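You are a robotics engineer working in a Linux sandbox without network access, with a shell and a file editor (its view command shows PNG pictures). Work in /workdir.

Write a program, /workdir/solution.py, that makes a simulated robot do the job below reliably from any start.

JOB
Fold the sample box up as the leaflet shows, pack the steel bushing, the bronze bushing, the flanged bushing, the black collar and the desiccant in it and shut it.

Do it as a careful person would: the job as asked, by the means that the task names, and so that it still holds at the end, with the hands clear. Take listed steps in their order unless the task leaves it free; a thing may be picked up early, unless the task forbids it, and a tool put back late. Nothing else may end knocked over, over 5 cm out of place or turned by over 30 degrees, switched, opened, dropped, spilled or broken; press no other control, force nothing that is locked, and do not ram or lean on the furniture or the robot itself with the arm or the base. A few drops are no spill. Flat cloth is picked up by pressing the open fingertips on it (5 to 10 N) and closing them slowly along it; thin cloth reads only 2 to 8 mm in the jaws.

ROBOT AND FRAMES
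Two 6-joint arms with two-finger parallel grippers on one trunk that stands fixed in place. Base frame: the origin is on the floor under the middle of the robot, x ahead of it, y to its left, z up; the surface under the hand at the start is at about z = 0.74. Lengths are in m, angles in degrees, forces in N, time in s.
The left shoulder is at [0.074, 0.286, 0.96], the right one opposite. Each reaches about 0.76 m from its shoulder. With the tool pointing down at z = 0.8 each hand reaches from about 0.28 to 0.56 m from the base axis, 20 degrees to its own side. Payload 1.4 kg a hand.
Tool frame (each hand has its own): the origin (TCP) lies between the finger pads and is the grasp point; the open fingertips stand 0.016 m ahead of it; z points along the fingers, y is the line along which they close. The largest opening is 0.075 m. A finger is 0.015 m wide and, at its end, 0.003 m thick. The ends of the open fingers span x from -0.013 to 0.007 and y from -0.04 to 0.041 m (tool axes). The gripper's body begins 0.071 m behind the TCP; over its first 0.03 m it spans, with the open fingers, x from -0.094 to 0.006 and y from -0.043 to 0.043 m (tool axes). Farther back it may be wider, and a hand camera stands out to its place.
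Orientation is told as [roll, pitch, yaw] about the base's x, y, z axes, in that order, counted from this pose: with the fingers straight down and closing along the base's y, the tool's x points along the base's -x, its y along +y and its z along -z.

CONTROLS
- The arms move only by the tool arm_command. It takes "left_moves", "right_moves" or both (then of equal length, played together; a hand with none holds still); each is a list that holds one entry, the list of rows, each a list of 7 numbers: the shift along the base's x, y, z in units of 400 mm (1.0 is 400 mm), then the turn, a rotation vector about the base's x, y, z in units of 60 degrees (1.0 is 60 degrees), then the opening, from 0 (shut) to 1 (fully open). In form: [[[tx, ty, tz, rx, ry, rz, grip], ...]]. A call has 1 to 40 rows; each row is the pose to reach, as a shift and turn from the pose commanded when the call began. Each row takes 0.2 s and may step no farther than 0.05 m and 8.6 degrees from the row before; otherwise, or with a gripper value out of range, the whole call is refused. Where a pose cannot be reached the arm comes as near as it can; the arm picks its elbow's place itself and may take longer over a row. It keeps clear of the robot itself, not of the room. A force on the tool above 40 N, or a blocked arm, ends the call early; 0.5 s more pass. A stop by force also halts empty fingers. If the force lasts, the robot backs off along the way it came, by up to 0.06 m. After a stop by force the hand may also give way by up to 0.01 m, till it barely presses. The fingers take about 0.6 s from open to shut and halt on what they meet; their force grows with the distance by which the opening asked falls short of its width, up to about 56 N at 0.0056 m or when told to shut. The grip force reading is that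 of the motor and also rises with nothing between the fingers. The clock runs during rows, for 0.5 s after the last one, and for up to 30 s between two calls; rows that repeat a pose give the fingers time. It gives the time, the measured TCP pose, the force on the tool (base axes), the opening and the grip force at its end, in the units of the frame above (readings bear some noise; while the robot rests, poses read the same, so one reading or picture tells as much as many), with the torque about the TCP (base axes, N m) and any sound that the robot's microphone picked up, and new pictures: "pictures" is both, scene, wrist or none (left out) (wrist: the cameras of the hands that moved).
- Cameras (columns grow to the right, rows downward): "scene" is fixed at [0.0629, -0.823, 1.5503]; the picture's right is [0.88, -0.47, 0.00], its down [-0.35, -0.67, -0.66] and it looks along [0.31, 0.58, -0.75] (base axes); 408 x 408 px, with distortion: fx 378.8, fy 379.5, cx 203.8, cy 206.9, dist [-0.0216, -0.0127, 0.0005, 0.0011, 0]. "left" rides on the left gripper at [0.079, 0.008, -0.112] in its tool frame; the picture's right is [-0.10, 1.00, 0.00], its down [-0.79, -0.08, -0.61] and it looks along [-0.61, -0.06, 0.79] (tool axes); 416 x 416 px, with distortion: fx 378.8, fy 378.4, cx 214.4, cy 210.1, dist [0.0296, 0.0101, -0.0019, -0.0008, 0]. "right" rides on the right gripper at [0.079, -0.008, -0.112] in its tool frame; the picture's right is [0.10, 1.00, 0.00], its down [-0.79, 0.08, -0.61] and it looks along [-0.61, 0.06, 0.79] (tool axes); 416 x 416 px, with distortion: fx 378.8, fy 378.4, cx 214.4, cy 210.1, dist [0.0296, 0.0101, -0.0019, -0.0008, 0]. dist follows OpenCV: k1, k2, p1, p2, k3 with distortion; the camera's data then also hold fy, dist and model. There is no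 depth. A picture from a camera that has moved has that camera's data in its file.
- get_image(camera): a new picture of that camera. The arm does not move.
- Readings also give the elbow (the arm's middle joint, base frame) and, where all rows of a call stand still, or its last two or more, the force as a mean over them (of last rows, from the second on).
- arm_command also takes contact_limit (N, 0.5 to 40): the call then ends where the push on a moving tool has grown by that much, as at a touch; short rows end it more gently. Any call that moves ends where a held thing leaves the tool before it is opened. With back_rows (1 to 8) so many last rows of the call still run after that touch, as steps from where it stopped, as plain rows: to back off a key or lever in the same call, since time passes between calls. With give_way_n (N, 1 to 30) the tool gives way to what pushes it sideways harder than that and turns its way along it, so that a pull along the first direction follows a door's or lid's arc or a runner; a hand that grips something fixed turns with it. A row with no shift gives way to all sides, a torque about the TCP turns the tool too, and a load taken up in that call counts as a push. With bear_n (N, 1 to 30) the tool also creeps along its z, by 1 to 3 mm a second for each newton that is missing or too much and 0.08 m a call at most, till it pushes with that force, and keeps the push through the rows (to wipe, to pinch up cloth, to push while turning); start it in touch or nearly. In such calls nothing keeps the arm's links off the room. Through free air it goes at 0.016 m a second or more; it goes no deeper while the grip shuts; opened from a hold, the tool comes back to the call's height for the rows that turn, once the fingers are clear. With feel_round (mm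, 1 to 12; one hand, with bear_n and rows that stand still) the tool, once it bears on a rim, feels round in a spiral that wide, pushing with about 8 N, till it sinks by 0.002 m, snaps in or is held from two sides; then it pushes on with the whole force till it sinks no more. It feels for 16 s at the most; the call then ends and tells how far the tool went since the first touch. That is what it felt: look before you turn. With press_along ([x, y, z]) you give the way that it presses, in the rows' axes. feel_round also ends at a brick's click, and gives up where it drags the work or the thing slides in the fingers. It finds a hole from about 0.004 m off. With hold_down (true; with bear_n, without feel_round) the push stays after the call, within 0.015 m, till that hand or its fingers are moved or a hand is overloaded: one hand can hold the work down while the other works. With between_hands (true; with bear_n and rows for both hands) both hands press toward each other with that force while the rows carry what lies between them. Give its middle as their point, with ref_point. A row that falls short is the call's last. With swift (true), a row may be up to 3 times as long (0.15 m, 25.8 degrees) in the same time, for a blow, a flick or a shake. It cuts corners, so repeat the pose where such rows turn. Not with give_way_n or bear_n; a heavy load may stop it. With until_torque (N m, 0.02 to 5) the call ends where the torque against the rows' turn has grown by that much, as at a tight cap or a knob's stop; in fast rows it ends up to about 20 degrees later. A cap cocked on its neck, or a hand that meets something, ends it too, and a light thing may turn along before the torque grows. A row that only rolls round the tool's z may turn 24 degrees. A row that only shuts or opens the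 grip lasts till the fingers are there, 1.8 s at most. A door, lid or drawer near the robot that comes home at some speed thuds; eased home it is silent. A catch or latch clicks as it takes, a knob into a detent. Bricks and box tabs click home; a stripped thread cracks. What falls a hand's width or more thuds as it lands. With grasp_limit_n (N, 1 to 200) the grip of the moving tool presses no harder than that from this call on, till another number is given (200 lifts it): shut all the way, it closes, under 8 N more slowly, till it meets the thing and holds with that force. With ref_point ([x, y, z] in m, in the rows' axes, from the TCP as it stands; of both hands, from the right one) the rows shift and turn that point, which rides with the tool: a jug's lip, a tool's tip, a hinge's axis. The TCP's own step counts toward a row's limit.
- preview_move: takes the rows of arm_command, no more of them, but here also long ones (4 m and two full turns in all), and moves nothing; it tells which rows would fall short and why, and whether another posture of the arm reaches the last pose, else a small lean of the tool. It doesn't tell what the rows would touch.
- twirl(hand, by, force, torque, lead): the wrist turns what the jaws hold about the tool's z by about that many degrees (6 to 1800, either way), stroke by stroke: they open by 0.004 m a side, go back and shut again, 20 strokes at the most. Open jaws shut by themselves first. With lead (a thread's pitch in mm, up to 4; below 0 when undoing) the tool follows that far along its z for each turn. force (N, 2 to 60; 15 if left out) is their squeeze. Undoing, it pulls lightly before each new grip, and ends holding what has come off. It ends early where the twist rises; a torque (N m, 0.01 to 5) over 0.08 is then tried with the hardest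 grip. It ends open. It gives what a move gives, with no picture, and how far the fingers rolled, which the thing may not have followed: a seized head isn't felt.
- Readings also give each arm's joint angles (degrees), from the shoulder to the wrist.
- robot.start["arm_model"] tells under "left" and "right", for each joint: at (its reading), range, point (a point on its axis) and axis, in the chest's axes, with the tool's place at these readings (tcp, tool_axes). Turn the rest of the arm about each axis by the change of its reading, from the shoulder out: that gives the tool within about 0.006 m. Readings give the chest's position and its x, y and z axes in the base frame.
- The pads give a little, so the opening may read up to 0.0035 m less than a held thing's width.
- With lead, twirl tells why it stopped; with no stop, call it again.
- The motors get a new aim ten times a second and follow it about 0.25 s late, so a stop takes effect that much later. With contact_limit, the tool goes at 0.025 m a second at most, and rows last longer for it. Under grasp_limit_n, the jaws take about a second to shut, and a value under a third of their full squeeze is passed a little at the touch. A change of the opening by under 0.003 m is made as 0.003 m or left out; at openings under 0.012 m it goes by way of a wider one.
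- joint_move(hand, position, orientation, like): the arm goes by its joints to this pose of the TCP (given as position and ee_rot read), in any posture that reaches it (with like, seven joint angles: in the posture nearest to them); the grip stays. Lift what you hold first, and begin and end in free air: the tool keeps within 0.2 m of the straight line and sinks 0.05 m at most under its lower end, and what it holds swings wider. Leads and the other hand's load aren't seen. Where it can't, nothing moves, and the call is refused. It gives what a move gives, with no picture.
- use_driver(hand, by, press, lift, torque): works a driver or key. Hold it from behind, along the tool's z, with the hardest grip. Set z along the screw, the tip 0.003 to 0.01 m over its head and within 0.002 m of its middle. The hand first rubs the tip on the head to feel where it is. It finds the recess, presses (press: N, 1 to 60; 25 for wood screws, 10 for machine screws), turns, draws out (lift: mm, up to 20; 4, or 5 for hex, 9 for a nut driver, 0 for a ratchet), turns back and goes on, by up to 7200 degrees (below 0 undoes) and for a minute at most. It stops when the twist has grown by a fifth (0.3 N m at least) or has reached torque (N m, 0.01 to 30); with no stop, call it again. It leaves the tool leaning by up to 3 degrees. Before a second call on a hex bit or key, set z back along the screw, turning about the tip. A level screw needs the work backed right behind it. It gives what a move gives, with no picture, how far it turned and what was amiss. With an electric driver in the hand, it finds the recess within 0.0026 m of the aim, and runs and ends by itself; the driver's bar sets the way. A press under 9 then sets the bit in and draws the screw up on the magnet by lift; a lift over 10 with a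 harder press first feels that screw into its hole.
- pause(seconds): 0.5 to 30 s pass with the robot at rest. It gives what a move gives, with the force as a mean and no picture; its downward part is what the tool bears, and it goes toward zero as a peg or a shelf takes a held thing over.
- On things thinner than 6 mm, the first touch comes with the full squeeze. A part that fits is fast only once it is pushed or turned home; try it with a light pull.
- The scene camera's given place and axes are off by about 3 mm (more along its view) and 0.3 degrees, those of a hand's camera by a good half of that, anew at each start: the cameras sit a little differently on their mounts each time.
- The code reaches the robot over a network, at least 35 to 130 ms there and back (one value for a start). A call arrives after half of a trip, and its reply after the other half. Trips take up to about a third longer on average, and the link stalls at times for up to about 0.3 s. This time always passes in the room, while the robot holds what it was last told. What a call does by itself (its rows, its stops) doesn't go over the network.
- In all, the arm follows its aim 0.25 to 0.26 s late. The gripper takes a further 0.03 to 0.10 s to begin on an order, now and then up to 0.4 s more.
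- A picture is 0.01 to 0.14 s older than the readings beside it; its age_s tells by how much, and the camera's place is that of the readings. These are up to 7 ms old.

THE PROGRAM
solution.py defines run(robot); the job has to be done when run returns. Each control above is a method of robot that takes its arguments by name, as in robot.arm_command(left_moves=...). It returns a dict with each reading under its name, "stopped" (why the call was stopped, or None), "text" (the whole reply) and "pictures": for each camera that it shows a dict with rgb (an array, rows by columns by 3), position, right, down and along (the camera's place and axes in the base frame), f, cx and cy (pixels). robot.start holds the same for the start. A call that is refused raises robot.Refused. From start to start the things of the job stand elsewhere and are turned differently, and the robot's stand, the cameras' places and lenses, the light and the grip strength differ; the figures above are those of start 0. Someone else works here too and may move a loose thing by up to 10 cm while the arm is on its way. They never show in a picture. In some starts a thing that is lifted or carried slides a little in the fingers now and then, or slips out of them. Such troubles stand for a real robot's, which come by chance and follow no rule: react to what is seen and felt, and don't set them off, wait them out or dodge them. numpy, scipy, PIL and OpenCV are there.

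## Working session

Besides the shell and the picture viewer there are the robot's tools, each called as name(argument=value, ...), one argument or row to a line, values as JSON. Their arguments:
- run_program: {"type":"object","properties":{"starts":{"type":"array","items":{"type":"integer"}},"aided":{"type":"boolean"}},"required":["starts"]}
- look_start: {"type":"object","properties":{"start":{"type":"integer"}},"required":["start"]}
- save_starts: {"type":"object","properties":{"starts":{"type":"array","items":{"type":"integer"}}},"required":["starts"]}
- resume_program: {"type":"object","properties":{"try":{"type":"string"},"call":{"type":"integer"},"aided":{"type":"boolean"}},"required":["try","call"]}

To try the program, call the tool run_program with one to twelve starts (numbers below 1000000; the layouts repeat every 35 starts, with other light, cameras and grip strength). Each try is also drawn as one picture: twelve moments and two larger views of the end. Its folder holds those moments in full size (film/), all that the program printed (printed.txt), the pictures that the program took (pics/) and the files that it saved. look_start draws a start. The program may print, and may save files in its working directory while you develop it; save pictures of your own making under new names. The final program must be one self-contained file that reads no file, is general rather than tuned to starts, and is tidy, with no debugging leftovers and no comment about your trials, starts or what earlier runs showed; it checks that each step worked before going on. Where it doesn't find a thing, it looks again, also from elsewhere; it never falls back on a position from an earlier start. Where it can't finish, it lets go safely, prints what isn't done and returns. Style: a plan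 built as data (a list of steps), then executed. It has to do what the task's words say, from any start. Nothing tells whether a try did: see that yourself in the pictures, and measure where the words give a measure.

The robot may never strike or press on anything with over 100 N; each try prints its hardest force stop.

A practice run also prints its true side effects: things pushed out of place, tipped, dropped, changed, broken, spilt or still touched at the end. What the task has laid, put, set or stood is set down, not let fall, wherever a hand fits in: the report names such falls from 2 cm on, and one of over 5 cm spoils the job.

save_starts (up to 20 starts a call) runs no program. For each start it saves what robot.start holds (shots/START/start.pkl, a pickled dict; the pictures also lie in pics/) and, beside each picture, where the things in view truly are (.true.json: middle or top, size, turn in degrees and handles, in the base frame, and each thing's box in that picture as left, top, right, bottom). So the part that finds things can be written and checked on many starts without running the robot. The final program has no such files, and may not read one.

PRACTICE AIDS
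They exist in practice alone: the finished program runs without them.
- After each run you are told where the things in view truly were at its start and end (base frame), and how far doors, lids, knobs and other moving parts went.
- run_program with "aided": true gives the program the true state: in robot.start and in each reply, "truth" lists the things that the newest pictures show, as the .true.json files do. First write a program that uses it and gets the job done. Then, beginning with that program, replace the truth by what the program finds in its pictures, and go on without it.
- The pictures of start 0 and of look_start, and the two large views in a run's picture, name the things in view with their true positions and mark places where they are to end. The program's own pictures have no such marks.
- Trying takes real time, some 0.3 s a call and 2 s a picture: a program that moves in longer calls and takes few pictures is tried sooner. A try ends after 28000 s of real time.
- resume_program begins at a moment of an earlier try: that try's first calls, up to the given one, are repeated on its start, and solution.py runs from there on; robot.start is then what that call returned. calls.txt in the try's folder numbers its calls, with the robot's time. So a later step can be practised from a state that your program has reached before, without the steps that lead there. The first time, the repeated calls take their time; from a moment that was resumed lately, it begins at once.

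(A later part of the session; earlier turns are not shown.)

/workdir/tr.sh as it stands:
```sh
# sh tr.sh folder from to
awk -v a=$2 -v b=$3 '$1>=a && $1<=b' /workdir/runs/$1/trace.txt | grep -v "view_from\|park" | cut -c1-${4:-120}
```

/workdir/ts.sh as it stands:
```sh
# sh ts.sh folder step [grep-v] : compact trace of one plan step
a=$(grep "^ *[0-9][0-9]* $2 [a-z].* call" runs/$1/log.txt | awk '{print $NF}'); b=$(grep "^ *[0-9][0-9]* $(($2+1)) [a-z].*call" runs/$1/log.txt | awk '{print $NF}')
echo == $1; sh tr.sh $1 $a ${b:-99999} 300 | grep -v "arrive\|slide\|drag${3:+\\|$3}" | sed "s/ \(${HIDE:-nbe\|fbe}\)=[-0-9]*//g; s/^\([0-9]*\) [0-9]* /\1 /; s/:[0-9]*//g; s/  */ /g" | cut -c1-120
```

```bash
cd /workdir && cat p1_arm.py dev.py
```

```text
# ---------------------------------------------------------------- arms

LAG = np.radians([0.3, 1.25, 0.7, 0.9, 0.7, 0.7])      # friction keeps a joint this far behind its aim
PLAY = np.radians([0.15, 0.04, 0.04, 0.07, 0.1, 0.06])  # backlash between motor and link
HOME = np.radians([0, 32, 70, 78, 90, 0])              # in this posture the TCP is about where it is read, whatever the offsets
STIFF = np.array([80, 80, 80, 10, 10, 10.])            # N m per radian
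STRAIGHT = np.radians(17)                              # the elbow's reading with the arm stretched out
MAX_LEAD = 0.09                                        # m; an aim much farther ahead counts as a blocked arm
HULL = MM * np.array([(x, y, z) for x in (-94, 6) for y in (-43, 43) for z in (-87, -117)]
                     + [(x, y, z) for x, z in ((62, -138), (98, -113), (112, -133), (75, -160)) for y in (-25, 25)])


class Arm:
    """Kinematics of one arm. Poses are those of the point between the fingertips."""
    JOINTS = [0, 1, 3, 4, 5, 6]

    def __init__(self, start, hand):
        model, chest = start['arm_model'][hand], np.array(start['chest position'])
        pick = lambda key: np.array(model[key])[self.JOINTS]
        self.hand = hand
        self.zero, self.range = np.radians(pick('at')), np.radians(pick('range'))
        self.range[2, 0] = STRAIGHT
        self.points = pick('point') + chest
        self.axes = np.array([unit(a) for a in pick('axis')])
        self.tcp = np.array(model['tcp']) + chest
        self.tool = Rot.from_matrix(np.array(model['tool_axes']).T).as_matrix()
        self.home, _, points, axes = self.chain(HOME)
        self.levers = np.cross(axes, self.home - points)
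        self.calibrate(np.zeros(6), NONE)
        self.q, self.side = self.zero.copy(), np.zeros(6)
        self.read(start)
        self.grip = self.width
        self.forget(self.q)

    def calibrate(self, offset, stray):
        self.offset, self.shift = offset.copy(), stray + self.home - self.chain(HOME + offset)[0]

    def forget(self, aim):
        self.aim, self.goal, self.push, self.push_at, self.moment = aim.copy(), None, np.zeros(3), 0., np.zeros(3)

    def chain(self, q):
        """TCP, tool axes, and each joint's point and axis."""
        R, t, points, axes = np.eye(3), np.zeros(3), [], []
        for p, a, d in zip(self.points, self.axes, q - self.zero):
            points.append(R @ p + t)
            axes.append(R @ a)
            Q = about(a, d)
            t, R = t + R @ (p - Q @ p), R @ Q
        return R @ self.tcp + t, R @ self.tool, np.array(points), np.array(axes)

    def solve(self, tcp, R, q):
        """Joint angles near q for a TCP pose, and what is left of the error."""
        for _ in range(40):
            p, Q, points, axes = self.chain(q)
            e = np.r_[tcp - p, 0.2 * rotvec(R @ Q.T)]
            if np.linalg.norm(e) < 1e-5:
                break
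            J = np.vstack([np.cross(axes, p - points).T, 0.2 * axes.T])
            d = np.linalg.solve(J.T @ J + 1e-5 * np.eye(6), J.T @ e)
            q = np.clip(q + d * min(1, 0.4 / np.abs(d).max()), *self.range.T)
        return q, np.linalg.norm(e)

    def true_chain(self, q):
        tcp, R, points, axes = self.chain(q)
        return tcp + self.shift, R, points + self.shift, axes

    def true_solve(self, p, R, q):
        return self.solve(p - R @ TIP - self.shift, R, q)

    def read(self, reply):
        get = lambda key: reply[f'{self.hand}_{key}']
        self.readings = np.array(get('joint angles'))
        q = self.solve(np.array(get('position')), from_rpy(get('ee_rot')), np.radians(self.readings[self.JOINTS]))[0]
        self.side = np.clip(self.side + (q - self.q) / np.radians(0.3), -1, 1)
        self.q, self.width, self.force = q, get('grip_width') / MM, np.array(get('contact_force'))

    def bias(self, q):
        """True minus read joint angles: the offsets and the wrist's sag under its own weight."""
        p, R, P, A = self.chain(q)
        moment = np.cross(6.9 * (p + R @ [-0.04, 0, -0.10] - P[3]) + 3.9 * (P[5] - P[3]) + 2.2 * (P[4] - P[3]), -Z)
        return self.offset + np.radians(0.6) * (A[3] @ moment) * np.eye(6)[3]

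    def true_q(self):
        return self.q + self.bias(self.q) - PLAY * self.side

    def pose(self):
        p, R = self.true_chain(self.true_q())[:2]
        return p + R @ TIP, R

    def bearing(self, p):
        return angle_of(*(p[:2] - self.points[0][:2]))

    def seed(self, p):
        """An elbow-up posture facing p."""
        return np.radians([self.bearing(p) * self.axes[0][2], 50, 70, 60, 90, 0])

    def posture(self, w):
        return self.true_solve(w['p'], w['R'], self.seed(w['p']))[0]

    def reach(self, poses):
        """How many of the poses the arm can pass through, clear of its limits, its mount and the table."""
        q = self.seed(poses[0]['p'])
        for n, w in enumerate(poses):
            q, miss = self.true_solve(w['p'], w['R'], q)
            read = q - self.offset
            margin = np.minimum(read - self.range[:, 0], self.range[:, 1] - read).min()
            wrist = np.linalg.norm((self.chain(q)[2][3] - self.points[0])[:2])
            low = (w['p'] + HULL @ w['R'].T)[:, 2].min()
            if miss > MM or margin < np.radians(4) or wrist < 0.215 or low < TABLE + 0.008:
                return n
        return len(poses)

    def plan(self, way, step, twist):
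        """Joint aims for way points. The aims lead by the friction lag and by the give that yields the push asked for."""
        p, R = self.goal or self.pose()
        grip, push, at, moment = self.grip, self.push, self.push_at, self.moment
        q = self.true_solve(p, R, self.true_q())[0]
        read, side, rows = q - self.bias(q), self.side.copy(), []
        for number, w in enumerate(way):
            p1, R1, grip1 = np.array(w.get('p', p), float), w.get('R', R), w.get('grip', grip)
            push1, at1, moment1 = np.array(w.get('push', push), float), w.get('at', at), np.array(w.get('moment', moment), float)
            d = rotvec(R1 @ R.T)
            n = int(np.ceil(max(w.get('rows', 1), np.linalg.norm(p1 - p) / step, np.degrees(np.linalg.norm(d)) / twist)))
            for f in np.arange(1, n + 1) / n:
                pk, Rk = p + (p1 - p) * f, Rot.from_rotvec(d * f).as_matrix() @ R
                q, miss = self.true_solve(pk, Rk, q)
                if miss > 2 * MM and not w.get('rough'):
                    raise Trouble(f'the {self.hand} arm does not reach {pk.round(3)}')
                last, read = read, q - self.bias(q)
                side = np.clip(side + (read - last) / np.radians(0.1), -1, 1)
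                points, axes = self.true_chain(q)[2:]
                torque = np.cross(axes, pk + Rk[:, 1] * (at + (at1 - at) * f) * MM - points) @ (push + (push1 - push) * f)
                give = (torque + axes @ (moment + (moment1 - moment) * f)) / STIFF
                give /= max(1, np.linalg.norm(give @ np.cross(axes, pk - Rk @ TIP - points)) / MAX_LEAD)
                rows.append((read + (LAG + PLAY) * side + give, grip + (grip1 - grip) * f if w.get('ramp') else grip1, number))
            p, R, grip, push, at, moment = p1, R1, grip1, push1, at1, moment1
        self.goal, self.push, self.push_at, self.moment, self.wanted = (p, R), push, at, moment, read
        return rows

    def trim(self):
        """An aim that takes out what is left between the wanted and the read joint angles."""
        e, lead = self.wanted + PLAY * self.side - self.q, self.aim - self.q
        nudge = np.where(lead * e > 0, self.aim + e, self.q + e + LAG * np.sign(e))
        return [(np.where(np.abs(e) > np.radians(0.12), nudge, self.q + 0.5 * lead), self.grip, 0)] * 2


class Hand:
    """Moves one arm of the robot through way points: dicts of p, R, grip (mm), push (N), at (mm along the jaws), rows."""

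    def __init__(self, job, name):
        self.job, self.robot, self.name = job, job.robot, name
        self.arm, self.adrift = Arm(job.robot.start, name), True

    def send(self, rows, **options):
        arm, fine, q0 = self.arm, [], self.arm.aim
        for q, grip, number in rows:
            q = np.clip(q, arm.range[:, 0] + 0.01, arm.range[:, 1] - 0.01)
            (p0, R0), (p1, R1) = arm.chain(q0)[:2], arm.chain(q)[:2]
            n = int(max(np.linalg.norm(p1 - p0) / 0.045, np.degrees(np.linalg.norm(rotvec(R1 @ R0.T))) / 8)) + 1
            fine += [(q0 + (q - q0) * k / n, grip, number) for k in range(1, n + 1)]
            q0 = q
        for i in range(0, len(fine), 40):
            p0, R0 = arm.chain(arm.aim)[:2]
            moves = []
            for q, grip, _ in fine[i:i + 40]:
                p, R = arm.chain(q)[:2]
                moves.append([*((p - p0) / 0.4).tolist(), *(np.degrees(rotvec(R @ R0.T)) / 60).tolist(),
                              float(np.clip(grip / OPEN, 0, 1))])
            arm.aim, arm.grip = q, grip
            reply = self.job.take(self.robot.arm_command(**{self.name + '_moves': [moves]}, **options))
            cut = reply['stopped'] or next((reply[k] for k in reply if 'reach' in k), None)
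            if cut:
                arm.forget(arm.q)
                self.adrift = True
                if reply['stopped']:
                    for other in self.job.hands.values():
                        other.resume()
                row = re.search(r'row (\d+)', str(cut))
                raise Stopped(cut, fine[min(i + int(row[1]) if row else i + 1, len(fine)) - 1][2])

    def resume(self):
        """A stop makes both hands let off; one that was bearing on something takes that up again."""
        arm = self.arm
        arm.aim, self.adrift = arm.q.copy(), True
        if arm.push.any():
            self.move(dict(rows=3))

    def move(self, *way, settle=0, step=0.03, twist=6, **options):
        rows = self.arm.plan(way, step, twist)
        self.send(rows + rows[-1:] * (3 if settle else 0), **options)
        for _ in range(settle):
            self.send(self.arm.trim())

    def persist(self, *way, **options):
        """A move at the card that goes on where the card slides off the fingers, and after a single jolt."""
        arm, full, jolts = self.arm, [], 0
        state = dict(self.here(), grip=arm.grip, push=arm.push, at=arm.push_at, moment=arm.moment)
        for w in way:
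            state.update({key: w[key] for key in state if key in w})
            full.append({**w, **state})
        for _ in range(5):
            try:
                return self.move(*full, **options)
            except Stopped as stop:
                jolts += 'held thing' not in str(stop)
                if jolts > 1:
                    raise
                full = full[stop.way_point:]

    def bear(self, w, force, at=0):
        """Touches down gently at the way point, then presses down with that force."""
        self.persist(dict(w, rows=3), dict(push=-4 * Z, at=at, rows=4), dict(push=-force * Z, rows=3))

    def anchor(self):
        """Makes the commanded pose known again, by a small absolute move."""
        arm = self.arm
        p, R = arm.chain(arm.q)[:2]
        p = p + 5 * MM * Z
        with contextlib.suppress(self.robot.Refused):
            self.job.take(self.robot.joint_move(hand=self.name, position=p.tolist(), orientation=to_rpy(R).tolist(),
                                                like=arm.readings.tolist()))
            arm.forget(arm.solve(p, R, arm.q)[0])
            self.adrift = False

    def here(self):
        return dict(zip('pR', self.arm.goal or self.arm.pose()))

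    def travel(self, w, height=60, settle=0):
        """Goes to a way point by the joints, at least so high (mm) and as much higher as it takes to pass over everything."""
        arm, start, grip = self.arm, self.here(), w.get('grip', self.arm.grip)
        q0, q1, path = arm.true_q(), arm.posture(w), []
        for f in np.linspace(0, 1, int(np.abs(q1 - q0).max() / 0.08) + 2)[1:-1]:
            p, R = arm.true_chain(q0 + (q1 - q0) * f)[:2]
            path.append(dict(p=p + R @ TIP, R=R, grip=grip, rough=True))
        path = [dict(start, push=NONE, moment=NONE, rough=True), *path, dict(p=w['p'], R=w['R'], grip=grip, rough=True)]
        for level in TABLE + np.arange(height, 280, 15) * MM:
            way = [above(v, max(0, level - v['p'][2]) / MM) for v in path]
            if all(self.job.room(v, max(grip, arm.width)) > 11 for v in way[1:-1]):
                break
        if self.adrift:
            self.move(way[0])
            self.anchor()
        self.move(*way, w, step=0.04, twist=7.5, settle=settle)

    def choose(self, options, poses):
        """The first of the options with which the most of its poses are in reach, and how many these are."""
        best = -1, None
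        for option in options:
            way = poses(option)
            n = self.arm.reach(way)
            if n > best[0]:
                best = n, option
            if n == len(way):
                break
        return best[::-1]

    def jaws(self, width, force=None):
        """Opens or shuts the fingers where the hand stands, till they rest."""
        options = dict(grasp_limit_n=force) if force else {}
        for _ in range(4):
            before = self.arm.width
            self.send([(self.arm.aim, width, 0)], **options)
            if abs(self.arm.width - before) < 1.5 or abs(self.arm.width - width) < 3.5:
                break

    def pinch(self, force, low, high, what):
        self.jaws(0, force)
        if not low < self.arm.width < high:
            raise Trouble(f'the {self.name} hand has missed the {what}')

    def wait(self, seconds):
        self.job.take(self.robot.pause(seconds=seconds))



# ================================================================ DEV ONLY
import pickle, time, traceback, os
np.set_printoptions(precision=1,suppress=True,linewidth=200)
TN={'right side':'near side','left side':'far side','right front ear':'near front ear','left front ear':'far front ear','right back ear':'near back ear','left back ear':'far back ear','front wall':'front','wall top':'top','inner wall':'inner','back wall':'back','lid':'lid','right lid wing':'near wing','left lid wing':'far wing','lid flap':'flap'}
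SHORT={'near side':'ns','far side':'fs','near front ear':'nfe','far front ear':'ffe','near back ear':'nbe','far back ear':'fbe','front':'fr','top':'top','inner':'in','back':'bk','lid':'lid','near wing':'nw','far wing':'fw','flap':'fl'}
TRUE=Box(); TRUE.tilt=0; TRUE.parts={}; TRUE.seen=[]; TRUE.time=0; LOG=[]; SEEN=[]; T0=time.process_time()
def log(*a):
    with open('log.txt','a') as f: print('%4d'%TRUE.time,*a,file=f)
def truth_into(box,things):
    d={x['name']:x for x in things or []}; box.seen=[]
    box.parts.update({n:(np.array(d[n]['centre']),d[n].get('tilt')) for n in PARTS if n in d})
    for k,v in TN.items():
        if 'sample box '+k in d: box.angle[v]=d['sample box '+k]['now']; box.seen.append(v)
    if 'sample box' not in d: return
    box.tilt=d['sample box']['tilt']; A=[[0,0]];B=[d['sample box']['centre'][:2]]
    for k,v in {'back wall':[0,-.0816],'front wall':[0,.0816],'right side':[-.0965,0],'left side':[.0965,0]}.items():
        if 'sample box '+k in d: A.append(v);B.append(d['sample box '+k]['pivot'][:2])
    A=np.array(A)@[1,1j];B=np.array(B)@[1,1j]
    r=np.sum((B-B.mean())*np.conj(A-A.mean())) if len(A)>2 else np.exp(1j*np.radians(d['sample box']['yaw']-180))
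    r/=abs(r); t=B.mean()-r*A.mean(); box.origin=np.array([t.real,t.imag,TABLE]); box.yaw=np.degrees(np.angle(r))
def state(box,names=None):
    return '|%.0f %.0f %.1f %d| '%(*box.origin[:2]*1000,box.yaw,getattr(box,'tilt',0))+' '.join('%s=%.0f'%(SHORT[k],box.angle[k]) for k in (names or HINGES) if names or abs(box.angle[k])>1.5)
class Spy:
    def __init__(s,robot): s.r,s.start,s.Refused,s.n=robot,robot.start,robot.Refused,0
    def __getattr__(s,name):
        def call(**k):
            s.n+=1; r=getattr(s.r,name)(**k); TRUE.time=r.get('time_s',TRUE.time); truth_into(TRUE,r.get('truth'))
            if r.get('heard'): log('  heard',r['heard'])
            cut=r.get('stopped') or next((r[x] for x in r if 'reach' in x),None)
            if cut: log('  cut',[f.name for f in traceback.extract_stack()[-6:-3]],str(cut)[:150])
            if name=='arm_command':
                h='left' if 'left_moves' in k else 'right'; job=s.job; b=TRUE if 'truth' in r else job.box
                with open('trace.txt','a') as f: print(s.n,'%.0f'%TRUE.time,h[0],'/'.join('%s:%d'%(x.name,x.lineno) for x in [y for y in traceback.extract_stack()[-7:-2] if y.name not in('move','persist','send','attempt','f','run','fold_up')][-2:]),job.box.local(np.array(r[h+'_position'])).round().astype(int),'w%.1f g%.0f'%(r[h+'_grip_width']*1000,r[h+'_grasp_force']),np.round(r[h+'_contact_force']).astype(int),state(b),file=f)
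            return r
        return call
_digest,_spot,_attempt,_view,_choose=Job.digest,Job.spot_parts,attempt,Job.view,Hand.choose
def dev_view(job,name):
    pic=job.robot.get_image(camera=name)['pictures'][name]; v=View(name,pic,job.arms)
    v.record=(name,dict(pic,rgb=cv2.imencode('.png',pic['rgb'])[1]),{h:(a.q.copy(),a.side.copy(),a.width) for h,a in job.arms.items()}); return v
def dev_digest(job,views):
    x,cov,doubts=job.sight.get(),job.sight.cov.copy(),dict(job.doubts); got=[]; up=job.sight.update
    job.sight.update=lambda *a:got.append(up(*a)) or got[0]
    ok=_digest(job,views); del job.sight.update; b=job.box
    SEEN.append(dict(t=TRUE.time,x=x,cov=cov,doubts=doubts,views=[v.record for v in views],after=job.sight.get(),true=(TRUE.origin,TRUE.yaw,dict(TRUE.angle),list(TRUE.seen))))
    names=[n for n in HINGES if n in doubts or (n in TRUE.seen and abs(b.angle[n]-TRUE.angle[n])>3)] if len(views)>1 else []
    log('  see#%d'%(len(SEEN)-1),views[0].name[0]+str(len(views)),'mis%.2f'%got[0],'' if ok else 'REJECT','d%d,%d,%.1f'%(*((b.origin-TRUE.origin)[:2]*1000).round(),b.yaw-TRUE.yaw) if TRUE.seen else state(b,['lid']),
        *(['at %d,%d,%d'%(*TRUE.origin[:2]*1000,TRUE.yaw)] if names else []),*['%s=%.0f~%.0f/%.0f%s'%(SHORT[n],b.angle[n],np.degrees(np.sqrt(job.sight.cov.diagonal()[48+HINGES.index(n)])),TRUE.angle[n],'' if n in TRUE.seen else '?') for n in names])
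    return ok
def dev_spot(job,views,names,floor=TABLE):
    f=_spot(job,views,names,floor)
    SEEN.append(dict(t=TRUE.time,x=job.sight.get(),views=[v.record for v in views[-3:]],names=names,floor=floor,parts=dict(TRUE.parts)))
    log('  parts#%d'%(len(SEEN)-1),views[0].name[0]+str(len(views)),*['%s:%s'%(n[:5],'%d,%d'%tuple((f[n]-(TRUE.parts[n][0][:2] if n in TRUE.parts else 0))*1000) if n in f else '-') for n in names]); return f
_sp=Job.sight_part
def dev_sp(job,hand,name,xy,floor=0):
    v=job.view(hand.name); job.view=lambda n:v; f=_sp(job,hand,name,xy,floor); del job.view
    SEEN.append(dict(t=TRUE.time,x=job.sight.get(),views=[v.record],names=[name],floor=TABLE+floor*MM,parts=dict(TRUE.parts)))
    log('  part#%d'%(len(SEEN)-1),hand.name[0],name[:5],'-' if f is None else '%d,%d moved %d'%(*(f-(TRUE.parts[name][0][:2] if name in TRUE.parts else 0))*1000,np.linalg.norm(f-xy)*1000)); return f
Job.sight_part=dev_sp
def dev_choose(hand,options,poses):
    o,n=_choose(hand,options,poses); m=len(poses(o))
    if n<m: log('  reach',o,n,m)
    return o,n
Job.view,Job.digest,Job.spot_parts,Hand.choose=dev_view,dev_digest,dev_spot,dev_choose
_take=Job.take; JOINT=[]
def dev_take(job,reply):
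    r=_take(job,reply)
    JOINT.append((job.robot.n,[f.name for f in traceback.extract_stack()[-5:-1]],{h:dict(aim=a.aim.copy(),q=a.q.copy(),wanted=getattr(a,'wanted',a.q).copy(),side=a.side.copy(),push=a.push.copy(),tip=job.box.local(a.pose()[0]),goal=job.box.local(a.goal[0]) if a.goal else None,offset=a.offset.copy()) for h,a in job.arms.items()})); return r
Job.take=dev_take
def dump(job): return dict(adrift={h:a.adrift for h,a in job.hands.items()},arms={h:dict(a.__dict__) for h,a in job.arms.items()},box=dict(job.box.__dict__),errors=job.sight.errors,cov=job.sight.cov,true=dict(TRUE.__dict__),job={k:getattr(job,k) for k in('parts','doubts','heard','table_edge','packed')})
def run(robot):
    first=0; robot=Spy(robot)
    if RESUME:
        folder,first=RESUME; robot.start=pickle.load(open(folder+'/start.pkl','rb')); S=pickle.load(open(f'{folder}/state{first}.pkl','rb'))
    pickle.dump(robot.start,open('start.pkl','wb')); truth_into(TRUE,robot.start.get('truth')); job=robot.job=Job(robot)
    if RESUME:
        for h,a in job.arms.items(): a.__dict__.update(S['arms'][h]); job.hands[h].adrift=S.get('adrift',{}).get(h,True)
        job.box.__dict__.update(S['box']); job.sight.errors,job.sight.cov=S['errors'],S['cov']; job.__dict__.update(S['job']); TRUE.__dict__.update(S['true']); robot.n=S['n']
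    def logged(step):
        def f(job,*a):
            try: return step(job,*a)
            except (Trouble,robot.Refused) as e: log('  TROUBLE',str(e)[:200]); print('%d:'%number,str(e)[:90]); raise
        return f
    try:
        for number,(title,step,*arguments) in list(enumerate(PLAN))[first:LAST+1]:
            job.take(robot.pause(seconds=0.5)); pickle.dump(dict(dump(job),n=robot.n),open(f'state{number}.pkl','wb')); log(number,title,'call',robot.n,'edge %.3f'%job.table_edge if number==3 else '')
            g=globals(); wrapped=logged(step); keep=g[step.__name__]
            if step.__name__ in('find_blank','calibrate'): g[step.__name__]=wrapped
            trouble=_attempt(job,wrapped,arguments,TRIES); g[step.__name__]=keep
            if trouble: print('FAILED',number,title); break
        else:
            job.take(robot.pause(seconds=0.5)); pickle.dump(dict(dump(job),n=robot.n),open(f'state{number+1}.pkl','wb')); log(number+1,'end call',robot.n)
    finally:
        pickle.dump(SEEN,open('seen.pkl','wb')); pickle.dump(JOINT,open('joint.pkl','wb')); print('t%d cpu%d'%(TRUE.time,time.process_time()-T0),state(TRUE if TRUE.seen else job.box))
```

```bash
cd /workdir && cat p2_box.py | head -80; for s in 5 6 10; do echo == $s; grep -n -A14 "^ *[0-9]* 14 roll" runs/097_start$s/log.txt | cut -c1-190; done
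```

```text
# ---------------------------------------------------------------- the box and the parts

CARD = 3.


def whole(half):
    return half + [(-x, y) for x, y in half[::-1]]


# name: parent, a point of the hinge, the way out from it, outline; in mm on the flat blank, +y toward the front wall
PANELS = {
    'base': (None, None, None, whole([(96.5, -81.6), (96.5, 81.6)])),
    'front': ('base', (0, 81.6), (0, 1), whole([(96.5, 81.6), (96.5, 128.6)])),
    'top': ('front', (0, 128.6), (0, 1), whole([(94, 128.6), (94, 135.4)])),
    'inner': ('top', (0, 135.4), (0, 1),
              whole([(94, 135.4), (91.5, 181.5), (71, 181.5), (68, 185), (38, 185), (35, 181.5)])),
    'back': ('base', (0, -81.6), (0, -1), whole([(96.5, -128.8), (96.5, -81.6)])),
    'lid': ('back', (0, -128.8), (0, -1), whole([(91.9, -281.5), (91.9, -128.8)])),
    'flap': ('lid', (0, -281.5), (0, -1), whole([(75, -320), (88, -281.5)])),
}
for _side, _s in (('near', -1), ('far', 1)):
    for _name, _parent, _hinge, _out, _outline in (
            ('side', 'base', (96.5, 0), (1, 0), [(96.5, -78.2), (143.8, -78.2), (143.8, 78.2), (96.5, 78.2)]),
            ('front ear', _side + ' side', (120.5, 78.2), (0, 1), [(99, 78.2), (142, 78.2), (142, 118), (131, 136.5), (99, 136.5)]),
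            ('back ear', _side + ' side', (120.5, -78.2), (0, -1), [(99, -131.5), (131, -131.5), (142, -114), (142, -78.2), (99, -78.2)]),
            ('wing', 'lid', (91.9, -219), (1, 0), [(91.9, -275), (130, -259), (130, -179), (122, -161), (110, -146), (91.9, -134)])):
        PANELS[f'{_side} {_name}'] = (_parent, (_s * _hinge[0], _hinge[1]), (_s * _out[0], _out[1]),
                                      [(_s * x, y) for x, y in _outline[::_s]])
HINGES = [name for name in PANELS if name != 'base']
SLABS = {name: MM * np.array([(x, y, z) for x, y in panel[3] if y < 182 for z in (0, CARD)]) for name, panel in PANELS.items()}

# in mm: waist is the width in the jaws, slot the place in the box, and each rim has a radius, a height and a weight
Part = namedtuple('Part', 'diameter waist height colour slot rims')
PARTS = {
    'steel bushing': Part(44, 44, 20, 'grey', (0, 27), [(21.5, 20, 0.7), (14.8, 20, 0.5), (18, 20, -0.4)]),
    'bronze bushing': Part(38, 38, 21, 'orange', (52, 27), [(18.5, 20, 0.5), (14, 20, 0.5)]),
    'flanged bushing': Part(48, 36, 21, 'grey', (27, -30), [(18, 20, 0.6), (14.5, 20, 0.25), (23.7, 4, 0.3), (21.5, 20, -0.4)]),
    'black collar': Part(47, 47, 17, 'black', (-27, -30), [(23.5, 17, 0.6), (14.8, 17, 0.5)]),
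    'desiccant': Part(38, 37, 20, 'green', (-52, 27), [(18.7, 20, 1)]),
}


class Box:
    """Where the box lies and how far each hinge is folded (degrees)."""

    def __init__(self):
        self.origin, self.yaw = np.array([0, 0, TABLE]), 0.
        self.angle = dict.fromkeys(HINGES, 0.)

    @property
    def R(self):
        return turn(Z, self.yaw)

    def at(self, *p):
        """A point given in mm in the box's axes."""
        return self.origin + self.R @ np.ravel(p) * MM

    def frames(self, **angles):
        """For each panel, the turn and shift that take points of the flat blank (m) to the room."""
        out = {'base': (self.R, self.origin)}
        for name in HINGES:
            parent, hinge, way, _ = PANELS[name]
            R, t = out[parent]
            h = np.array([*hinge, CARD / 2]) * MM
            Q = turn(np.cross([*way, 0], Z), angles.get(name.replace(' ', '_'), self.angle[name]))
            out[name] = (R @ Q, t + R @ (h - Q @ h))
        return out

    def local(self, p):
        """A point of the room in mm in the box's axes."""
        return (p - self.origin) @ self.R / MM

    def on(self, name, x, y, z=CARD / 2, **angles):
        """A point of the flat blank (mm) as it rides on its panel, and that panel's axes."""
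        R, t = self.frames(**angles)[name]
        return R @ np.array([x, y, z]) * MM + t, R

    def corners(self):
        return [SLABS[name] @ R.T + t for name, (R, t) in self.frames().items()]
== 5
80:1491 14 roll in and lock the inner wall call 525 
81-1500   see#64 r1 mis0.02  d1,-4,0.2
82-1517   see#65 r2 mis0.02  d0,0,-0.4 at 415,-225,0 fr=36~2/39 top=42~2/72 in=44~2/7 fs=88~1/88
83-1523   see#66 r1 mis0.01  d0,-1,-0.4
84-1540   see#67 r1 mis0.05  d2,0,-0.6
85-1559   see#68 r2 mis0.02  d0,-1,-0.4 at 412,-227,0 fr=37~2/38 top=42~2/72 in=43~2/7 ns=86~1/87 fs=89~1/88
86-1565   see#69 r1 mis0.00  d0,-1,-0.5
87-1602   TROUBLE the inner wall does not fold down
88-1631   see#70 r3 mis0.02  d-1,-5,-0.0 at 412,-228,0 fr=44~1/52 top=26~2/72 in=83~2/32
89-1636   see#71 r1 mis0.01  d1,-5,-0.1
90-1654   see#72 r1 mis0.01  d0,-3,-0.9
91-1672   see#73 r2 mis0.02  d0,-4,-0.0 at 408,-230,0 fr=45~1/51 top=26~2/72 in=83~2/32 ns=86~1/87 fs=87~1/87
92-1679   see#74 r1 mis0.01  d0,-4,0.0
93-1737   heard click, click
94-1780   see#75 r3 mis0.02  d-2,1,0.3 at 409,-233,0 fr=88~1/89 top=87~3/94 in=92~3/85 ns=90~0/90 nfe=89~1/90 fs=89~1/90 ffe=89~1/90
== 6
74:1478 14 roll in and lock the inner wall call 508 
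75-1483   see#59 r1 mis0.03  d-1,-5,-0.2
76-1500   see#60 r2 mis0.04  d-4,-3,-0.3 at 407,-222,0 fr=39~2/44 top=42~2/76 in=44~2/1 nbe=84~3/81 fs=88~1/88 fbe=85~2/81
77-1507   see#61 r1 mis0.01  d-2,-3,-0.4
78-1525   see#62 r1 mis0.04  d0,-2,-1.1
79-1543   see#63 r2 mis0.04  d-2,-3,-0.3 at 405,-224,-1 fr=39~2/43 top=41~2/76 in=43~2/1 ns=86~1/87 nbe=84~3/81 fs=89~1/88 fbe=85~2/81
80-1548   see#64 r1 mis0.01  d-2,-3,-0.3
81-1586   TROUBLE the inner wall does not fold down
82-1615   see#65 r3 mis0.02  d-2,-5,-0.2 at 404,-224,0 fr=45~2/52 top=36~4/76 in=79~4/34 nbe=84~3/81 fbe=85~2/80
83-1620   see#66 r1 mis0.01  d-1,-4,-0.2
84-1638   see#67 r1 mis0.01  d-2,-3,-0.7
85-1652   see#68 r2 mis0.01  d-1,-1,-0.2 at 403,-225,-1 fr=49~2/52 top=35~3/76 in=79~3/34 ns=86~1/86 nbe=84~3/81 fs=87~1/87 fbe=85~2/80
86-1660   see#69 r1 mis0.01  d-2,-3,-0.2
87-1701   heard click, click
88-1788   see#70 r3 mis0.05  d-3,-23,-0.4 at 402,-230,-1 fr=39~2/90 top=46~5/95 in=65~5/85 ns=86~1/90 nfe=83~2/90 nbe=84~3/81 ffe=86~2/90 fbe=85~2/80
== 10
70:1237 14 roll in and lock the inner wall call 445 
71-1241   see#53 r1 mis0.04  d1,1,0.0
72-1257   see#54 r2 mis0.02  d-2,0,-0.1 at 407,-231,0 fr=38~1/38 top=41~2/58 in=35~2/16 fs=87~1/88
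73-1264   see#55 r1 mis0.01  d-1,0,-0.2
74-1282   see#56 r1 mis0.03  d0,1,-0.4
75-1301   see#57 r2 mis0.02  d-2,1,0.0 at 405,-233,0 fr=38~1/38 top=41~2/58 in=35~2/16 ns=85~1/85 fs=88~1/88
76-1306   see#58 r1 mis0.00  d-2,0,-0.0
77-1345   TROUBLE the inner wall does not fold down
78-1374   see#59 r3 mis0.02  d-1,-1,-0.1 at 404,-234,0 fr=48~1/52 top=21~2/58 in=78~2/36
79-1378   see#60 r1 mis0.01  d0,-1,-0.2
80-1396   see#61 r1 mis0.00  d-1,0,-0.6
81-1412   see#62 r2 mis0.02  d-1,1,-0.3 at 401,-235,0 fr=49~1/51 top=20~2/58 in=78~2/36 ns=84~1/85 fs=87~1/88
82-1416   see#63 r1 mis0.00  d-1,1,-0.3
83-1474   heard click, click
84-1514   see#64 r3 mis0.03  d-1,2,0.1 at 401,-235,-1 fr=89~1/89 top=87~3/94 in=92~3/85 ns=90~0/90 nfe=89~1/90 fs=89~1/90 ffe=89~1/90
```

```bash
cd /workdir && for s in 5 6 9 10 11 19; do echo == $s; HIDE='ns\|fs\|nfe\|ffe\|nbe\|fbe' sh ts.sh 097_start$s 14 | grep roll_in | head -14 | cut -c1-150; done
```

```text
== 5
568 l roll_in/travel [-71 143 87] w72.1 g0 [1 1 2] |412 -227 -0.1 0| fr=38 top=72 in=7
569 l roll_in/travel [-71 142 88] w72.1 g0 [ 0 -1 -3] |412 -227 -0.1 0| fr=38 top=72 in=7
570 l lock_front/roll_in [-60 103 59] w72.1 g0 [-3 3 3] |412 -227 -0.1 0| fr=38 top=72 in=7
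571 l lock_front/roll_in [-57 101 62] w72.1 g0 [-1 1 -3] |412 -227 -0.1 0| fr=38 top=72 in=7
572 l lock_front/roll_in [-61 73 81] w72.1 g1 [-4 8 2] |412 -227 -0.1 0| fr=80 top=72 in=7
573 l lock_front/roll_in [-61 79 69] w41.6 g1 [1 2 2] |412 -227 0.0 0| fr=86 top=70 in=7
574 l lock_front/roll_in [-63 64 65] w38.5 g0 [-4 8 2] |412 -227 0.0 0| fr=90 top=81 in=10
575 l lock_front/roll_in [-65 56 60] w35.3 g0 [-4 9 3] |412 -227 0.0 0| fr=90 top=97 in=15
576 l lock_front/roll_in [-65 58 51] w32.5 g0 [ 0 0 10] |412 -227 0.0 0| fr=90 top=99 in=29
577 l lock_front/roll_in [-63 66 48] w18.5 g10 [ 3 -8 6] |412 -227 0.0 0| fr=90 top=98 in=58
578 l lock_front/roll_in [-62 67 48] w17.5 g34 [ 2 -6 6] |412 -227 -0.1 0| fr=90 top=97 in=60
619 l roll_in/travel [-70 141 94] w71.4 g0 [0 0 3] |409 -230 -0.6 0| fr=51 top=72 in=32
620 l roll_in/travel [-71 139 95] w71.4 g0 [3 0 0] |409 -230 -0.6 0| fr=51 top=72 in=32
621 l lock_front/roll_in [-62 101 66] w71.4 g0 [-3 4 2] |409 -230 -0.6 0| fr=51 top=72 in=32
== 6
551 l roll_in/travel [-66 144 81] w72.0 g0 [1 0 2] |405 -224 -1.0 0| fr=43 top=76
552 l roll_in/travel [-65 145 82] w72.0 g0 [ 0 -1 -3] |405 -224 -1.0 0| fr=43 top=76
553 l lock_front/roll_in [-55 104 54] w72.0 g0 [-3 3 2] |405 -224 -1.0 0| fr=43 top=76
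554 l lock_front/roll_in [-51 102 58] w72.0 g0 [-2 2 1] |405 -224 -1.0 0| fr=43 top=76
555 l lock_front/roll_in [-53 74 76] w72.2 g1 [-3 9 2] |405 -224 -1.0 0| fr=84 top=74
556 l lock_front/roll_in [-53 80 64] w42.4 g0 [1 2 2] |405 -224 -1.0 0| fr=88 top=70
557 l lock_front/roll_in [-59 71 61] w39.5 g1 [-5 8 2] |405 -224 -1.0 0| fr=89 top=86 in=3
558 l lock_front/roll_in [-61 64 61] w36.5 g0 [-4 9 4] |405 -224 -1.0 0| fr=91 top=98 in=12
559 l lock_front/roll_in [-59 68 45] w31.1 g1 [-3 4 7] |405 -224 -1.0 0| fr=90 top=99 in=40
560 l lock_front/roll_in [-58 73 43] w21.4 g9 [ 3 -8 4] |405 -224 -1.0 0| fr=90 top=98 in=58
561 l lock_front/roll_in [-58 75 43] w19.5 g30 [ 2 -6 5] |405 -224 -1.0 0| fr=89 top=96 in=64
602 l roll_in/travel [-65 141 86] w71.6 g0 [1 0 2] |403 -225 -1.5 0| fr=51 top=76 in=34
603 l roll_in/travel [-64 142 88] w71.6 g0 [ 0 0 -4] |403 -225 -1.5 0| fr=51 top=76 in=34
604 l lock_front/roll_in [-54 100 57] w71.6 g0 [-3 3 3] |403 -225 -1.5 0| fr=51 top=76 in=34
== 9
530 l roll_in/travel [-123 561 209] w74.9 g0 [ 0 -1 0] |397 -230 1.1 0| fr=36 top=18 in=65
532 l roll_in/travel [-66 159 77] w71.9 g0 [0 2 2] |397 -230 1.1 0| fr=36 top=18 in=65
533 l roll_in/travel [-66 159 78] w71.9 g0 [-1 0 -4] |397 -230 1.1 0| fr=36 top=18 in=65
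534 l lock_front/roll_in [-52 117 50] w71.9 g0 [-2 4 3] |397 -230 1.1 0| fr=36 top=18 in=65
535 l lock_front/roll_in [-51 116 52] w71.9 g0 [ 0 1 -3] |397 -230 1.1 0| fr=36 top=18 in=65
536 l lock_front/roll_in [-52 86 73] w72.3 g1 [-3 9 2] |397 -230 1.1 0| fr=82 top=18 in=65
537 l lock_front/roll_in [-52 90 65] w43.6 g1 [0 0 3] |397 -230 1.1 0| fr=90 top=18 in=65
538 l lock_front/roll_in [-55 80 57] w38.0 g0 [-4 7 2] |397 -230 1.1 0| fr=90 top=22 in=75
539 l lock_front/roll_in [-56 74 50] w35.0 g0 [-4 10 3] |397 -230 1.1 0| fr=90 top=28 in=96
540 l lock_front/roll_in [-56 77 36] w32.3 g1 [0 0 7] |397 -230 1.1 0| fr=90 top=32 in=109
541 l lock_front/roll_in [-54 84 34] w16.8 g9 [ 4 -7 4] |397 -230 1.1 0| fr=90 top=39 in=124
542 l lock_front/roll_in [-54 89 33] w8.3 g43 [ 2 -6 2] |397 -230 1.1 0| fr=91 top=57 in=122
543 l lock_front/roll_in [-52 86 27] w14.5 g5 [-2 0 2] |397 -230 1.2 0| fr=90 top=48 in=122
== 10
488 l roll_in/travel [-140 560 207] w75.0 g0 [-1 -1 -1] |405 -234 -0.5 0| fr=38 top=58 in=16
490 l roll_in/travel [-66 145 81] w71.9 g0 [1 0 3] |405 -234 -0.5 0| fr=38 top=58 in=16
491 l roll_in/travel [-64 144 84] w71.9 g0 [ 3 -1 -2] |405 -234 -0.5 0| fr=38 top=58 in=16
492 l lock_front/roll_in [-56 105 51] w71.9 g0 [-4 4 2] |405 -234 -0.5 0| fr=38 top=58 in=16
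493 l lock_front/roll_in [-53 105 54] w71.9 g0 [-1 0 -3] |405 -234 -0.5 0| fr=38 top=58 in=16
494 l lock_front/roll_in [-54 76 72] w72.2 g1 [-4 8 2] |405 -234 -0.5 0| fr=80 top=58 in=16
495 l lock_front/roll_in [-53 80 64] w43.7 g1 [-1 2 3] |405 -234 -0.6 0| fr=90 top=56 in=16
496 l lock_front/roll_in [-57 70 59] w38.1 g0 [-3 7 3] |405 -234 -0.5 0| fr=91 top=69 in=22
497 l lock_front/roll_in [-59 64 54] w35.0 g0 [-5 10 2] |405 -234 -0.5 0| fr=90 top=88 in=30
498 l lock_front/roll_in [-59 66 43] w32.5 g1 [ 1 -4 6] |405 -234 -0.5 0| fr=90 top=98 in=38
499 l lock_front/roll_in [-57 74 40] w20.1 g11 [ 3 -7 4] |405 -233 -0.5 0| fr=90 top=97 in=59
500 l lock_front/roll_in [-57 74 40] w18.6 g30 [ 2 -5 4] |405 -233 -0.5 0| fr=90 top=92 in=67
541 l roll_in/travel [-67 140 87] w71.6 g0 [2 0 2] |402 -236 -1.0 0| fr=51 top=58 in=36
542 l roll_in/travel [-64 142 88] w71.6 g0 [ 1 0 -3] |402 -236 -1.0 0| fr=51 top=58 in=36
== 11
518 l roll_in/travel [-131 563 209] w74.9 g0 [0 0 0] |403 -230 0.2 0| fr=36 top=18 in=64
520 l roll_in/travel [-64 147 81] w72.0 g0 [0 0 3] |403 -230 0.2 0| fr=36 top=18 in=64
521 l roll_in/travel [-62 145 84] w72.0 g0 [ 2 -2 -2] |403 -230 0.2 0| fr=36 top=18 in=64
522 l lock_front/roll_in [-52 108 53] w72.0 g0 [-3 3 3] |403 -230 0.2 0| fr=36 top=18 in=64
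523 l lock_front/roll_in [-52 105 55] w72.0 g0 [ 0 0 -3] |403 -230 0.2 0| fr=36 top=18 in=64
524 l lock_front/roll_in [-53 73 78] w72.3 g1 [-2 8 1] |403 -230 0.2 0| fr=84 top=18 in=64
525 l lock_front/roll_in [-52 78 69] w43.2 g0 [1 1 2] |403 -230 0.2 0| fr=90 top=18 in=64
526 l lock_front/roll_in [-58 70 62] w37.4 g0 [-4 7 2] |403 -230 0.2 0| fr=90 top=22 in=74
527 l lock_front/roll_in [-60 64 56] w37.4 g0 [-3 10 2] |403 -230 0.2 0| fr=89 top=28 in=96
528 l lock_front/roll_in [-59 67 43] w31.0 g1 [0 0 8] |403 -230 0.2 0| fr=90 top=34 in=109
529 l lock_front/roll_in [-57 75 42] w16.6 g10 [ 1 -6 3] |403 -229 0.2 0| fr=90 top=39 in=123
530 l lock_front/roll_in [-57 78 40] w8.3 g35 [ 1 -7 3] |403 -229 0.2 0| fr=91 top=57 in=122
531 l lock_front/roll_in [-56 75 37] w14.7 g2 [-2 5 5] |403 -229 0.2 0| fr=90 top=48 in=121
== 19
501 l roll_in/travel [-131 559 206] w75.0 g0 [-2 1 -1] |411 -231 0.6 0| fr=35 top=69 in=9
503 l roll_in/travel [-70 142 87] w72.0 g0 [ 0 -1 3] |411 -231 0.6 0| fr=35 top=69 in=9
504 l roll_in/travel [-68 144 89] w72.0 g0 [-1 -1 -3] |411 -231 0.6 0| fr=35 top=69 in=9
505 l lock_front/roll_in [-58 101 62] w72.0 g0 [-2 4 2] |411 -231 0.7 0| fr=35 top=69 in=9
506 l lock_front/roll_in [-54 100 66] w72.0 g0 [-2 1 2] |411 -231 0.7 0| fr=35 top=69 in=9
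507 l lock_front/roll_in [-58 69 83] w72.3 g1 [-4 8 2] |411 -231 0.6 0| fr=83 top=69 in=9
508 l lock_front/roll_in [-56 75 76] w41.1 g0 [0 3 3] |411 -231 0.7 0| fr=90 top=66 in=9
509 l lock_front/roll_in [-62 63 67] w38.1 g0 [-3 8 2] |411 -231 0.6 0| fr=88 top=78 in=12
510 l lock_front/roll_in [-65 55 62] w35.4 g0 [-4 10 2] |411 -231 0.6 0| fr=90 top=97 in=16
511 l lock_front/roll_in [-62 58 46] w31.8 g2 [0 0 6] |411 -231 0.7 0| fr=90 top=98 in=40
512 l lock_front/roll_in [-61 64 45] w20.7 g10 [ 3 -9 5] |411 -231 0.7 0| fr=90 top=98 in=59
513 l lock_front/roll_in [-61 66 45] w18.6 g31 [ 1 -4 4] |411 -231 0.7 0| fr=89 top=94 in=65
554 l roll_in/travel [-68 137 96] w71.7 g0 [ 0 -1 3] |409 -233 0.1 0| fr=51 top=70 in=34
555 l roll_in/travel [-65 138 98] w71.7 g0 [ 1 -1 -2] |409 -233 0.1 0| fr=51 top=70 in=34
```

```bash
cd /workdir && for s in 5 6 10 19; do echo == $s; HIDE='ns\|fs\|nfe\|ffe\|nbe\|fbe' sh ts.sh 097_start$s 14 | grep 'roll_in\|seat_tabs' | sed -n '16,30p' | cut -c1-150; done; echo; sed -n 1,200p p3_see.py | grep -n "def " 
```

```text
== 5
623 l lock_front/roll_in [-63 73 80] w71.7 g2 [-4 9 2] |409 -230 -0.6 0| fr=87 top=69 in=32
624 l lock_front/roll_in [-61 80 67] w40.9 g1 [0 3 3] |409 -230 -0.6 0| fr=91 top=68 in=32
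625 l lock_front/roll_in [-63 68 60] w38.1 g1 [-4 9 1] |409 -230 -0.6 0| fr=86 top=76 in=33
626 l lock_front/roll_in [-66 62 52] w32.9 g2 [-2 7 1] |409 -230 -0.6 0| fr=88 top=93 in=41
627 l lock_front/roll_in [-66 63 36] w30.4 g2 [0 1 5] |409 -230 -0.6 0| fr=88 top=97 in=53
628 l lock_front/roll_in [-64 68 35] w23.4 g13 [ 3 -8 2] |409 -230 -0.6 0| fr=89 top=96 in=62
629 l lock_front/roll_in [-64 71 35] w12.6 g26 [ 2 -4 1] |409 -230 -0.6 0| fr=90 top=70 in=104
630 l lock_front/roll_in [-65 73 26] w16.4 g0 [ 1 -1 3] |409 -230 -0.6 0| fr=90 top=70 in=108
633 r lock_front/seat_tabs [-23 -64 17] w0.0 g11 [-2 1 5] |409 -230 -0.6 0| fr=90 top=71 in=109
634 r seat_tabs/travel [77 77 89] w0.0 g11 [0 0 2] |409 -230 -0.8 0| fr=90 top=71 in=109
635 r seat_tabs/travel [78 78 89] w0.0 g11 [4 2 0] |409 -230 -0.8 0| fr=90 top=71 in=109
636 r lock_front/seat_tabs [75 77 73] w0.0 g11 [-2 0 2] |409 -230 -0.8 0| fr=90 top=71 in=109
637 r lock_front/seat_tabs [78 78 74] w0.0 g12 [4 1 0] |409 -230 -0.8 0| fr=90 top=71 in=109
638 r seat_tabs/bear [76 77 63] w0.0 g12 [ 0 -1 21] |409 -230 -0.8 0| fr=90 top=80 in=100
639 r lock_front/seat_tabs [76 78 63] w0.0 g11 [ 0 0 19] |409 -230 -0.8 0| fr=90 top=80 in=100
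== 6
606 l lock_front/roll_in [-52 72 76] w71.8 g1 [-3 8 4] |403 -225 -1.5 0| fr=88 top=71 in=33
607 l lock_front/roll_in [-51 79 67] w43.3 g1 [1 2 2] |403 -225 -1.5 0| fr=90 top=70 in=33
608 l lock_front/roll_in [-60 73 57] w37.6 g0 [-3 7 1] |403 -226 -1.5 0| fr=84 top=76 in=33
609 l lock_front/roll_in [-61 67 52] w34.9 g1 [-2 9 2] |403 -226 -1.5 0| fr=88 top=92 in=41
610 l lock_front/roll_in [-60 69 33] w31.1 g1 [-1 2 4] |403 -225 -1.5 0| fr=89 top=97 in=55
611 l lock_front/roll_in [-59 72 32] w24.6 g11 [ 4 -9 1] |403 -225 -1.5 0| fr=89 top=96 in=62
612 l lock_front/roll_in [-60 79 32] w8.6 g37 [ 5 -8 1] |403 -225 -1.1 0| fr=90 top=72 in=108
613 l lock_front/roll_in [-61 80 26] w15.5 g0 [-2 2 4] |403 -225 -1.1 0| fr=89 top=83 in=96
616 r lock_front/seat_tabs [-18 -62 14] w0.0 g30 [ 0 -1 4] |403 -225 -1.1 0| fr=90 top=84 in=96
617 r seat_tabs/travel [78 79 85] w0.0 g30 [0 0 3] |403 -225 -1.5 0| fr=90 top=84 in=96
618 r seat_tabs/travel [76 76 80] w0.0 g30 [-6 -2 1] |403 -225 -1.5 0| fr=90 top=84 in=96
619 r lock_front/seat_tabs [79 78 70] w0.0 g29 [ 0 -1 2] |403 -226 -1.5 0| fr=90 top=84 in=96
620 r lock_front/seat_tabs [78 77 70] w0.0 g30 [-2 0 0] |403 -226 -1.5 0| fr=90 top=84 in=96
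621 r seat_tabs/bear [78 77 63] w0.0 g30 [-4 -1 20] |403 -226 -1.5 0| fr=90 top=85 in=96
622 r lock_front/seat_tabs [78 77 63] w0.0 g30 [-1 2 20] |403 -226 -1.5 0| fr=90 top=85 in=96
== 10
544 l lock_front/roll_in [-53 98 63] w71.6 g0 [-2 2 2] |402 -236 -1.0 0| fr=51 top=58 in=36
545 l lock_front/roll_in [-55 73 74] w71.9 g1 [-4 8 2] |402 -235 -1.0 0| fr=85 top=58 in=36
546 l lock_front/roll_in [-53 79 66] w43.1 g1 [0 2 3] |401 -236 -1.0 0| fr=90 top=56 in=35
547 l lock_front/roll_in [-57 71 58] w37.5 g0 [-4 8 2] |401 -236 -1.0 0| fr=87 top=62 in=37
548 l lock_front/roll_in [-59 65 53] w37.5 g0 [-4 10 1] |401 -236 -1.0 0| fr=87 top=79 in=46
549 l lock_front/roll_in [-60 67 35] w32.9 g0 [-1 -1 3] |401 -236 -1.0 0| fr=88 top=89 in=58
550 l lock_front/roll_in [-60 72 30] w22.6 g10 [ 4 -10 3] |401 -236 -1.0 0| fr=89 top=93 in=67
551 l lock_front/roll_in [-60 78 31] w8.7 g32 [ 1 -3 2] |401 -236 -1.0 0| fr=90 top=70 in=110
552 l lock_front/roll_in [-61 79 22] w15.8 g0 [-2 3 2] |401 -236 -1.0 0| fr=90 top=70 in=109
555 r lock_front/seat_tabs [-13 -59 21] w0.0 g18 [-2 0 5] |401 -235 -1.0 0| fr=90 top=71 in=109
556 r seat_tabs/travel [77 68 83] w0.0 g18 [0 0 2] |402 -235 -0.9 0| fr=90 top=71 in=109
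557 r seat_tabs/travel [76 68 83] w0.0 g18 [-5 -2 0] |401 -235 -1.0 0| fr=90 top=71 in=109
558 r lock_front/seat_tabs [76 68 68] w0.0 g18 [0 0 2] |401 -235 -1.0 0| fr=90 top=71 in=109
559 r lock_front/seat_tabs [76 69 68] w0.0 g19 [-5 -1 0] |401 -235 -1.0 0| fr=90 top=71 in=109
560 r seat_tabs/bear [76 69 64] w0.0 g19 [-1 -1 22] |401 -235 -1.2 0| fr=90 top=72 in=108
== 19
557 l lock_front/roll_in [-56 94 72] w71.7 g0 [-1 0 -2] |409 -233 0.2 0| fr=51 top=70 in=34
558 l lock_front/roll_in [-59 68 83] w72.0 g1 [-3 9 2] |409 -233 0.1 0| fr=86 top=67 in=34
559 l lock_front/roll_in [-55 75 77] w42.0 g1 [1 2 2] |409 -233 0.2 0| fr=91 top=65 in=34
560 l lock_front/roll_in [-60 66 67] w39.3 g1 [-4 7 2] |409 -233 0.2 0| fr=83 top=66 in=34
561 l lock_front/roll_in [-63 57 58] w36.3 g0 [-4 10 2] |409 -233 0.2 0| fr=87 top=84 in=41
562 l lock_front/roll_in [-63 60 40] w30.6 g1 [0 0 4] |409 -233 0.2 0| fr=88 top=96 in=53
563 l lock_front/roll_in [-61 64 40] w21.9 g14 [ 3 -8 4] |409 -233 0.3 0| fr=89 top=96 in=62
564 l lock_front/roll_in [-61 66 40] w17.7 g33 [ 2 -6 3] |409 -233 0.3 0| fr=89 top=82 in=83
605 l roll_in/travel [-68 136 95] w71.7 g0 [ 1 -1 2] |407 -235 -0.0 0| fr=52 top=70 in=43
606 l roll_in/travel [-66 138 97] w71.7 g0 [ 3 -3 -2] |407 -235 -0.0 0| fr=52 top=70 in=43
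607 l lock_front/roll_in [-59 97 68] w71.7 g0 [-3 3 4] |407 -235 -0.0 0| fr=52 top=70 in=43
608 l lock_front/roll_in [-55 96 71] w71.7 g0 [-3 3 2] |407 -235 -0.0 0| fr=52 top=70 in=43
609 l lock_front/roll_in [-59 69 84] w71.7 g1 [-3 8 2] |407 -235 -0.0 0| fr=86 top=66 in=42
610 l lock_front/roll_in [-55 75 76] w43.5 g0 [0 2 2] |407 -235 0.1 0| fr=90 top=65 in=42
611 l lock_front/roll_in [-61 67 64] w37.8 g0 [-4 8 1] |407 -235 0.1 0| fr=81 top=66 in=42

8:def lookup(image, uv):
15:def fill(image, uv, value=1):
22:    def __init__(self, name, picture, arms):
44:    def hide_arm(self, arm):
53:    def hide_hand(self):
62:    def on_hand(self, points):
65:    def place(self, error):
77:    def project(self, points):
86:    def shows(self, uv):
90:    def wrench(self, points, normals):
96:    def shape(self, frames):
103:    def card(self, mask=None):
110:    def outline(self, frames, reach=3):
133:    def edges(self, frames, reach):
152:    def steps_along(self, xs):
162:    def field(self, floor):
168:    def clarity(self, spots):
175:    def rings(self, names, centre, span, floor):
```

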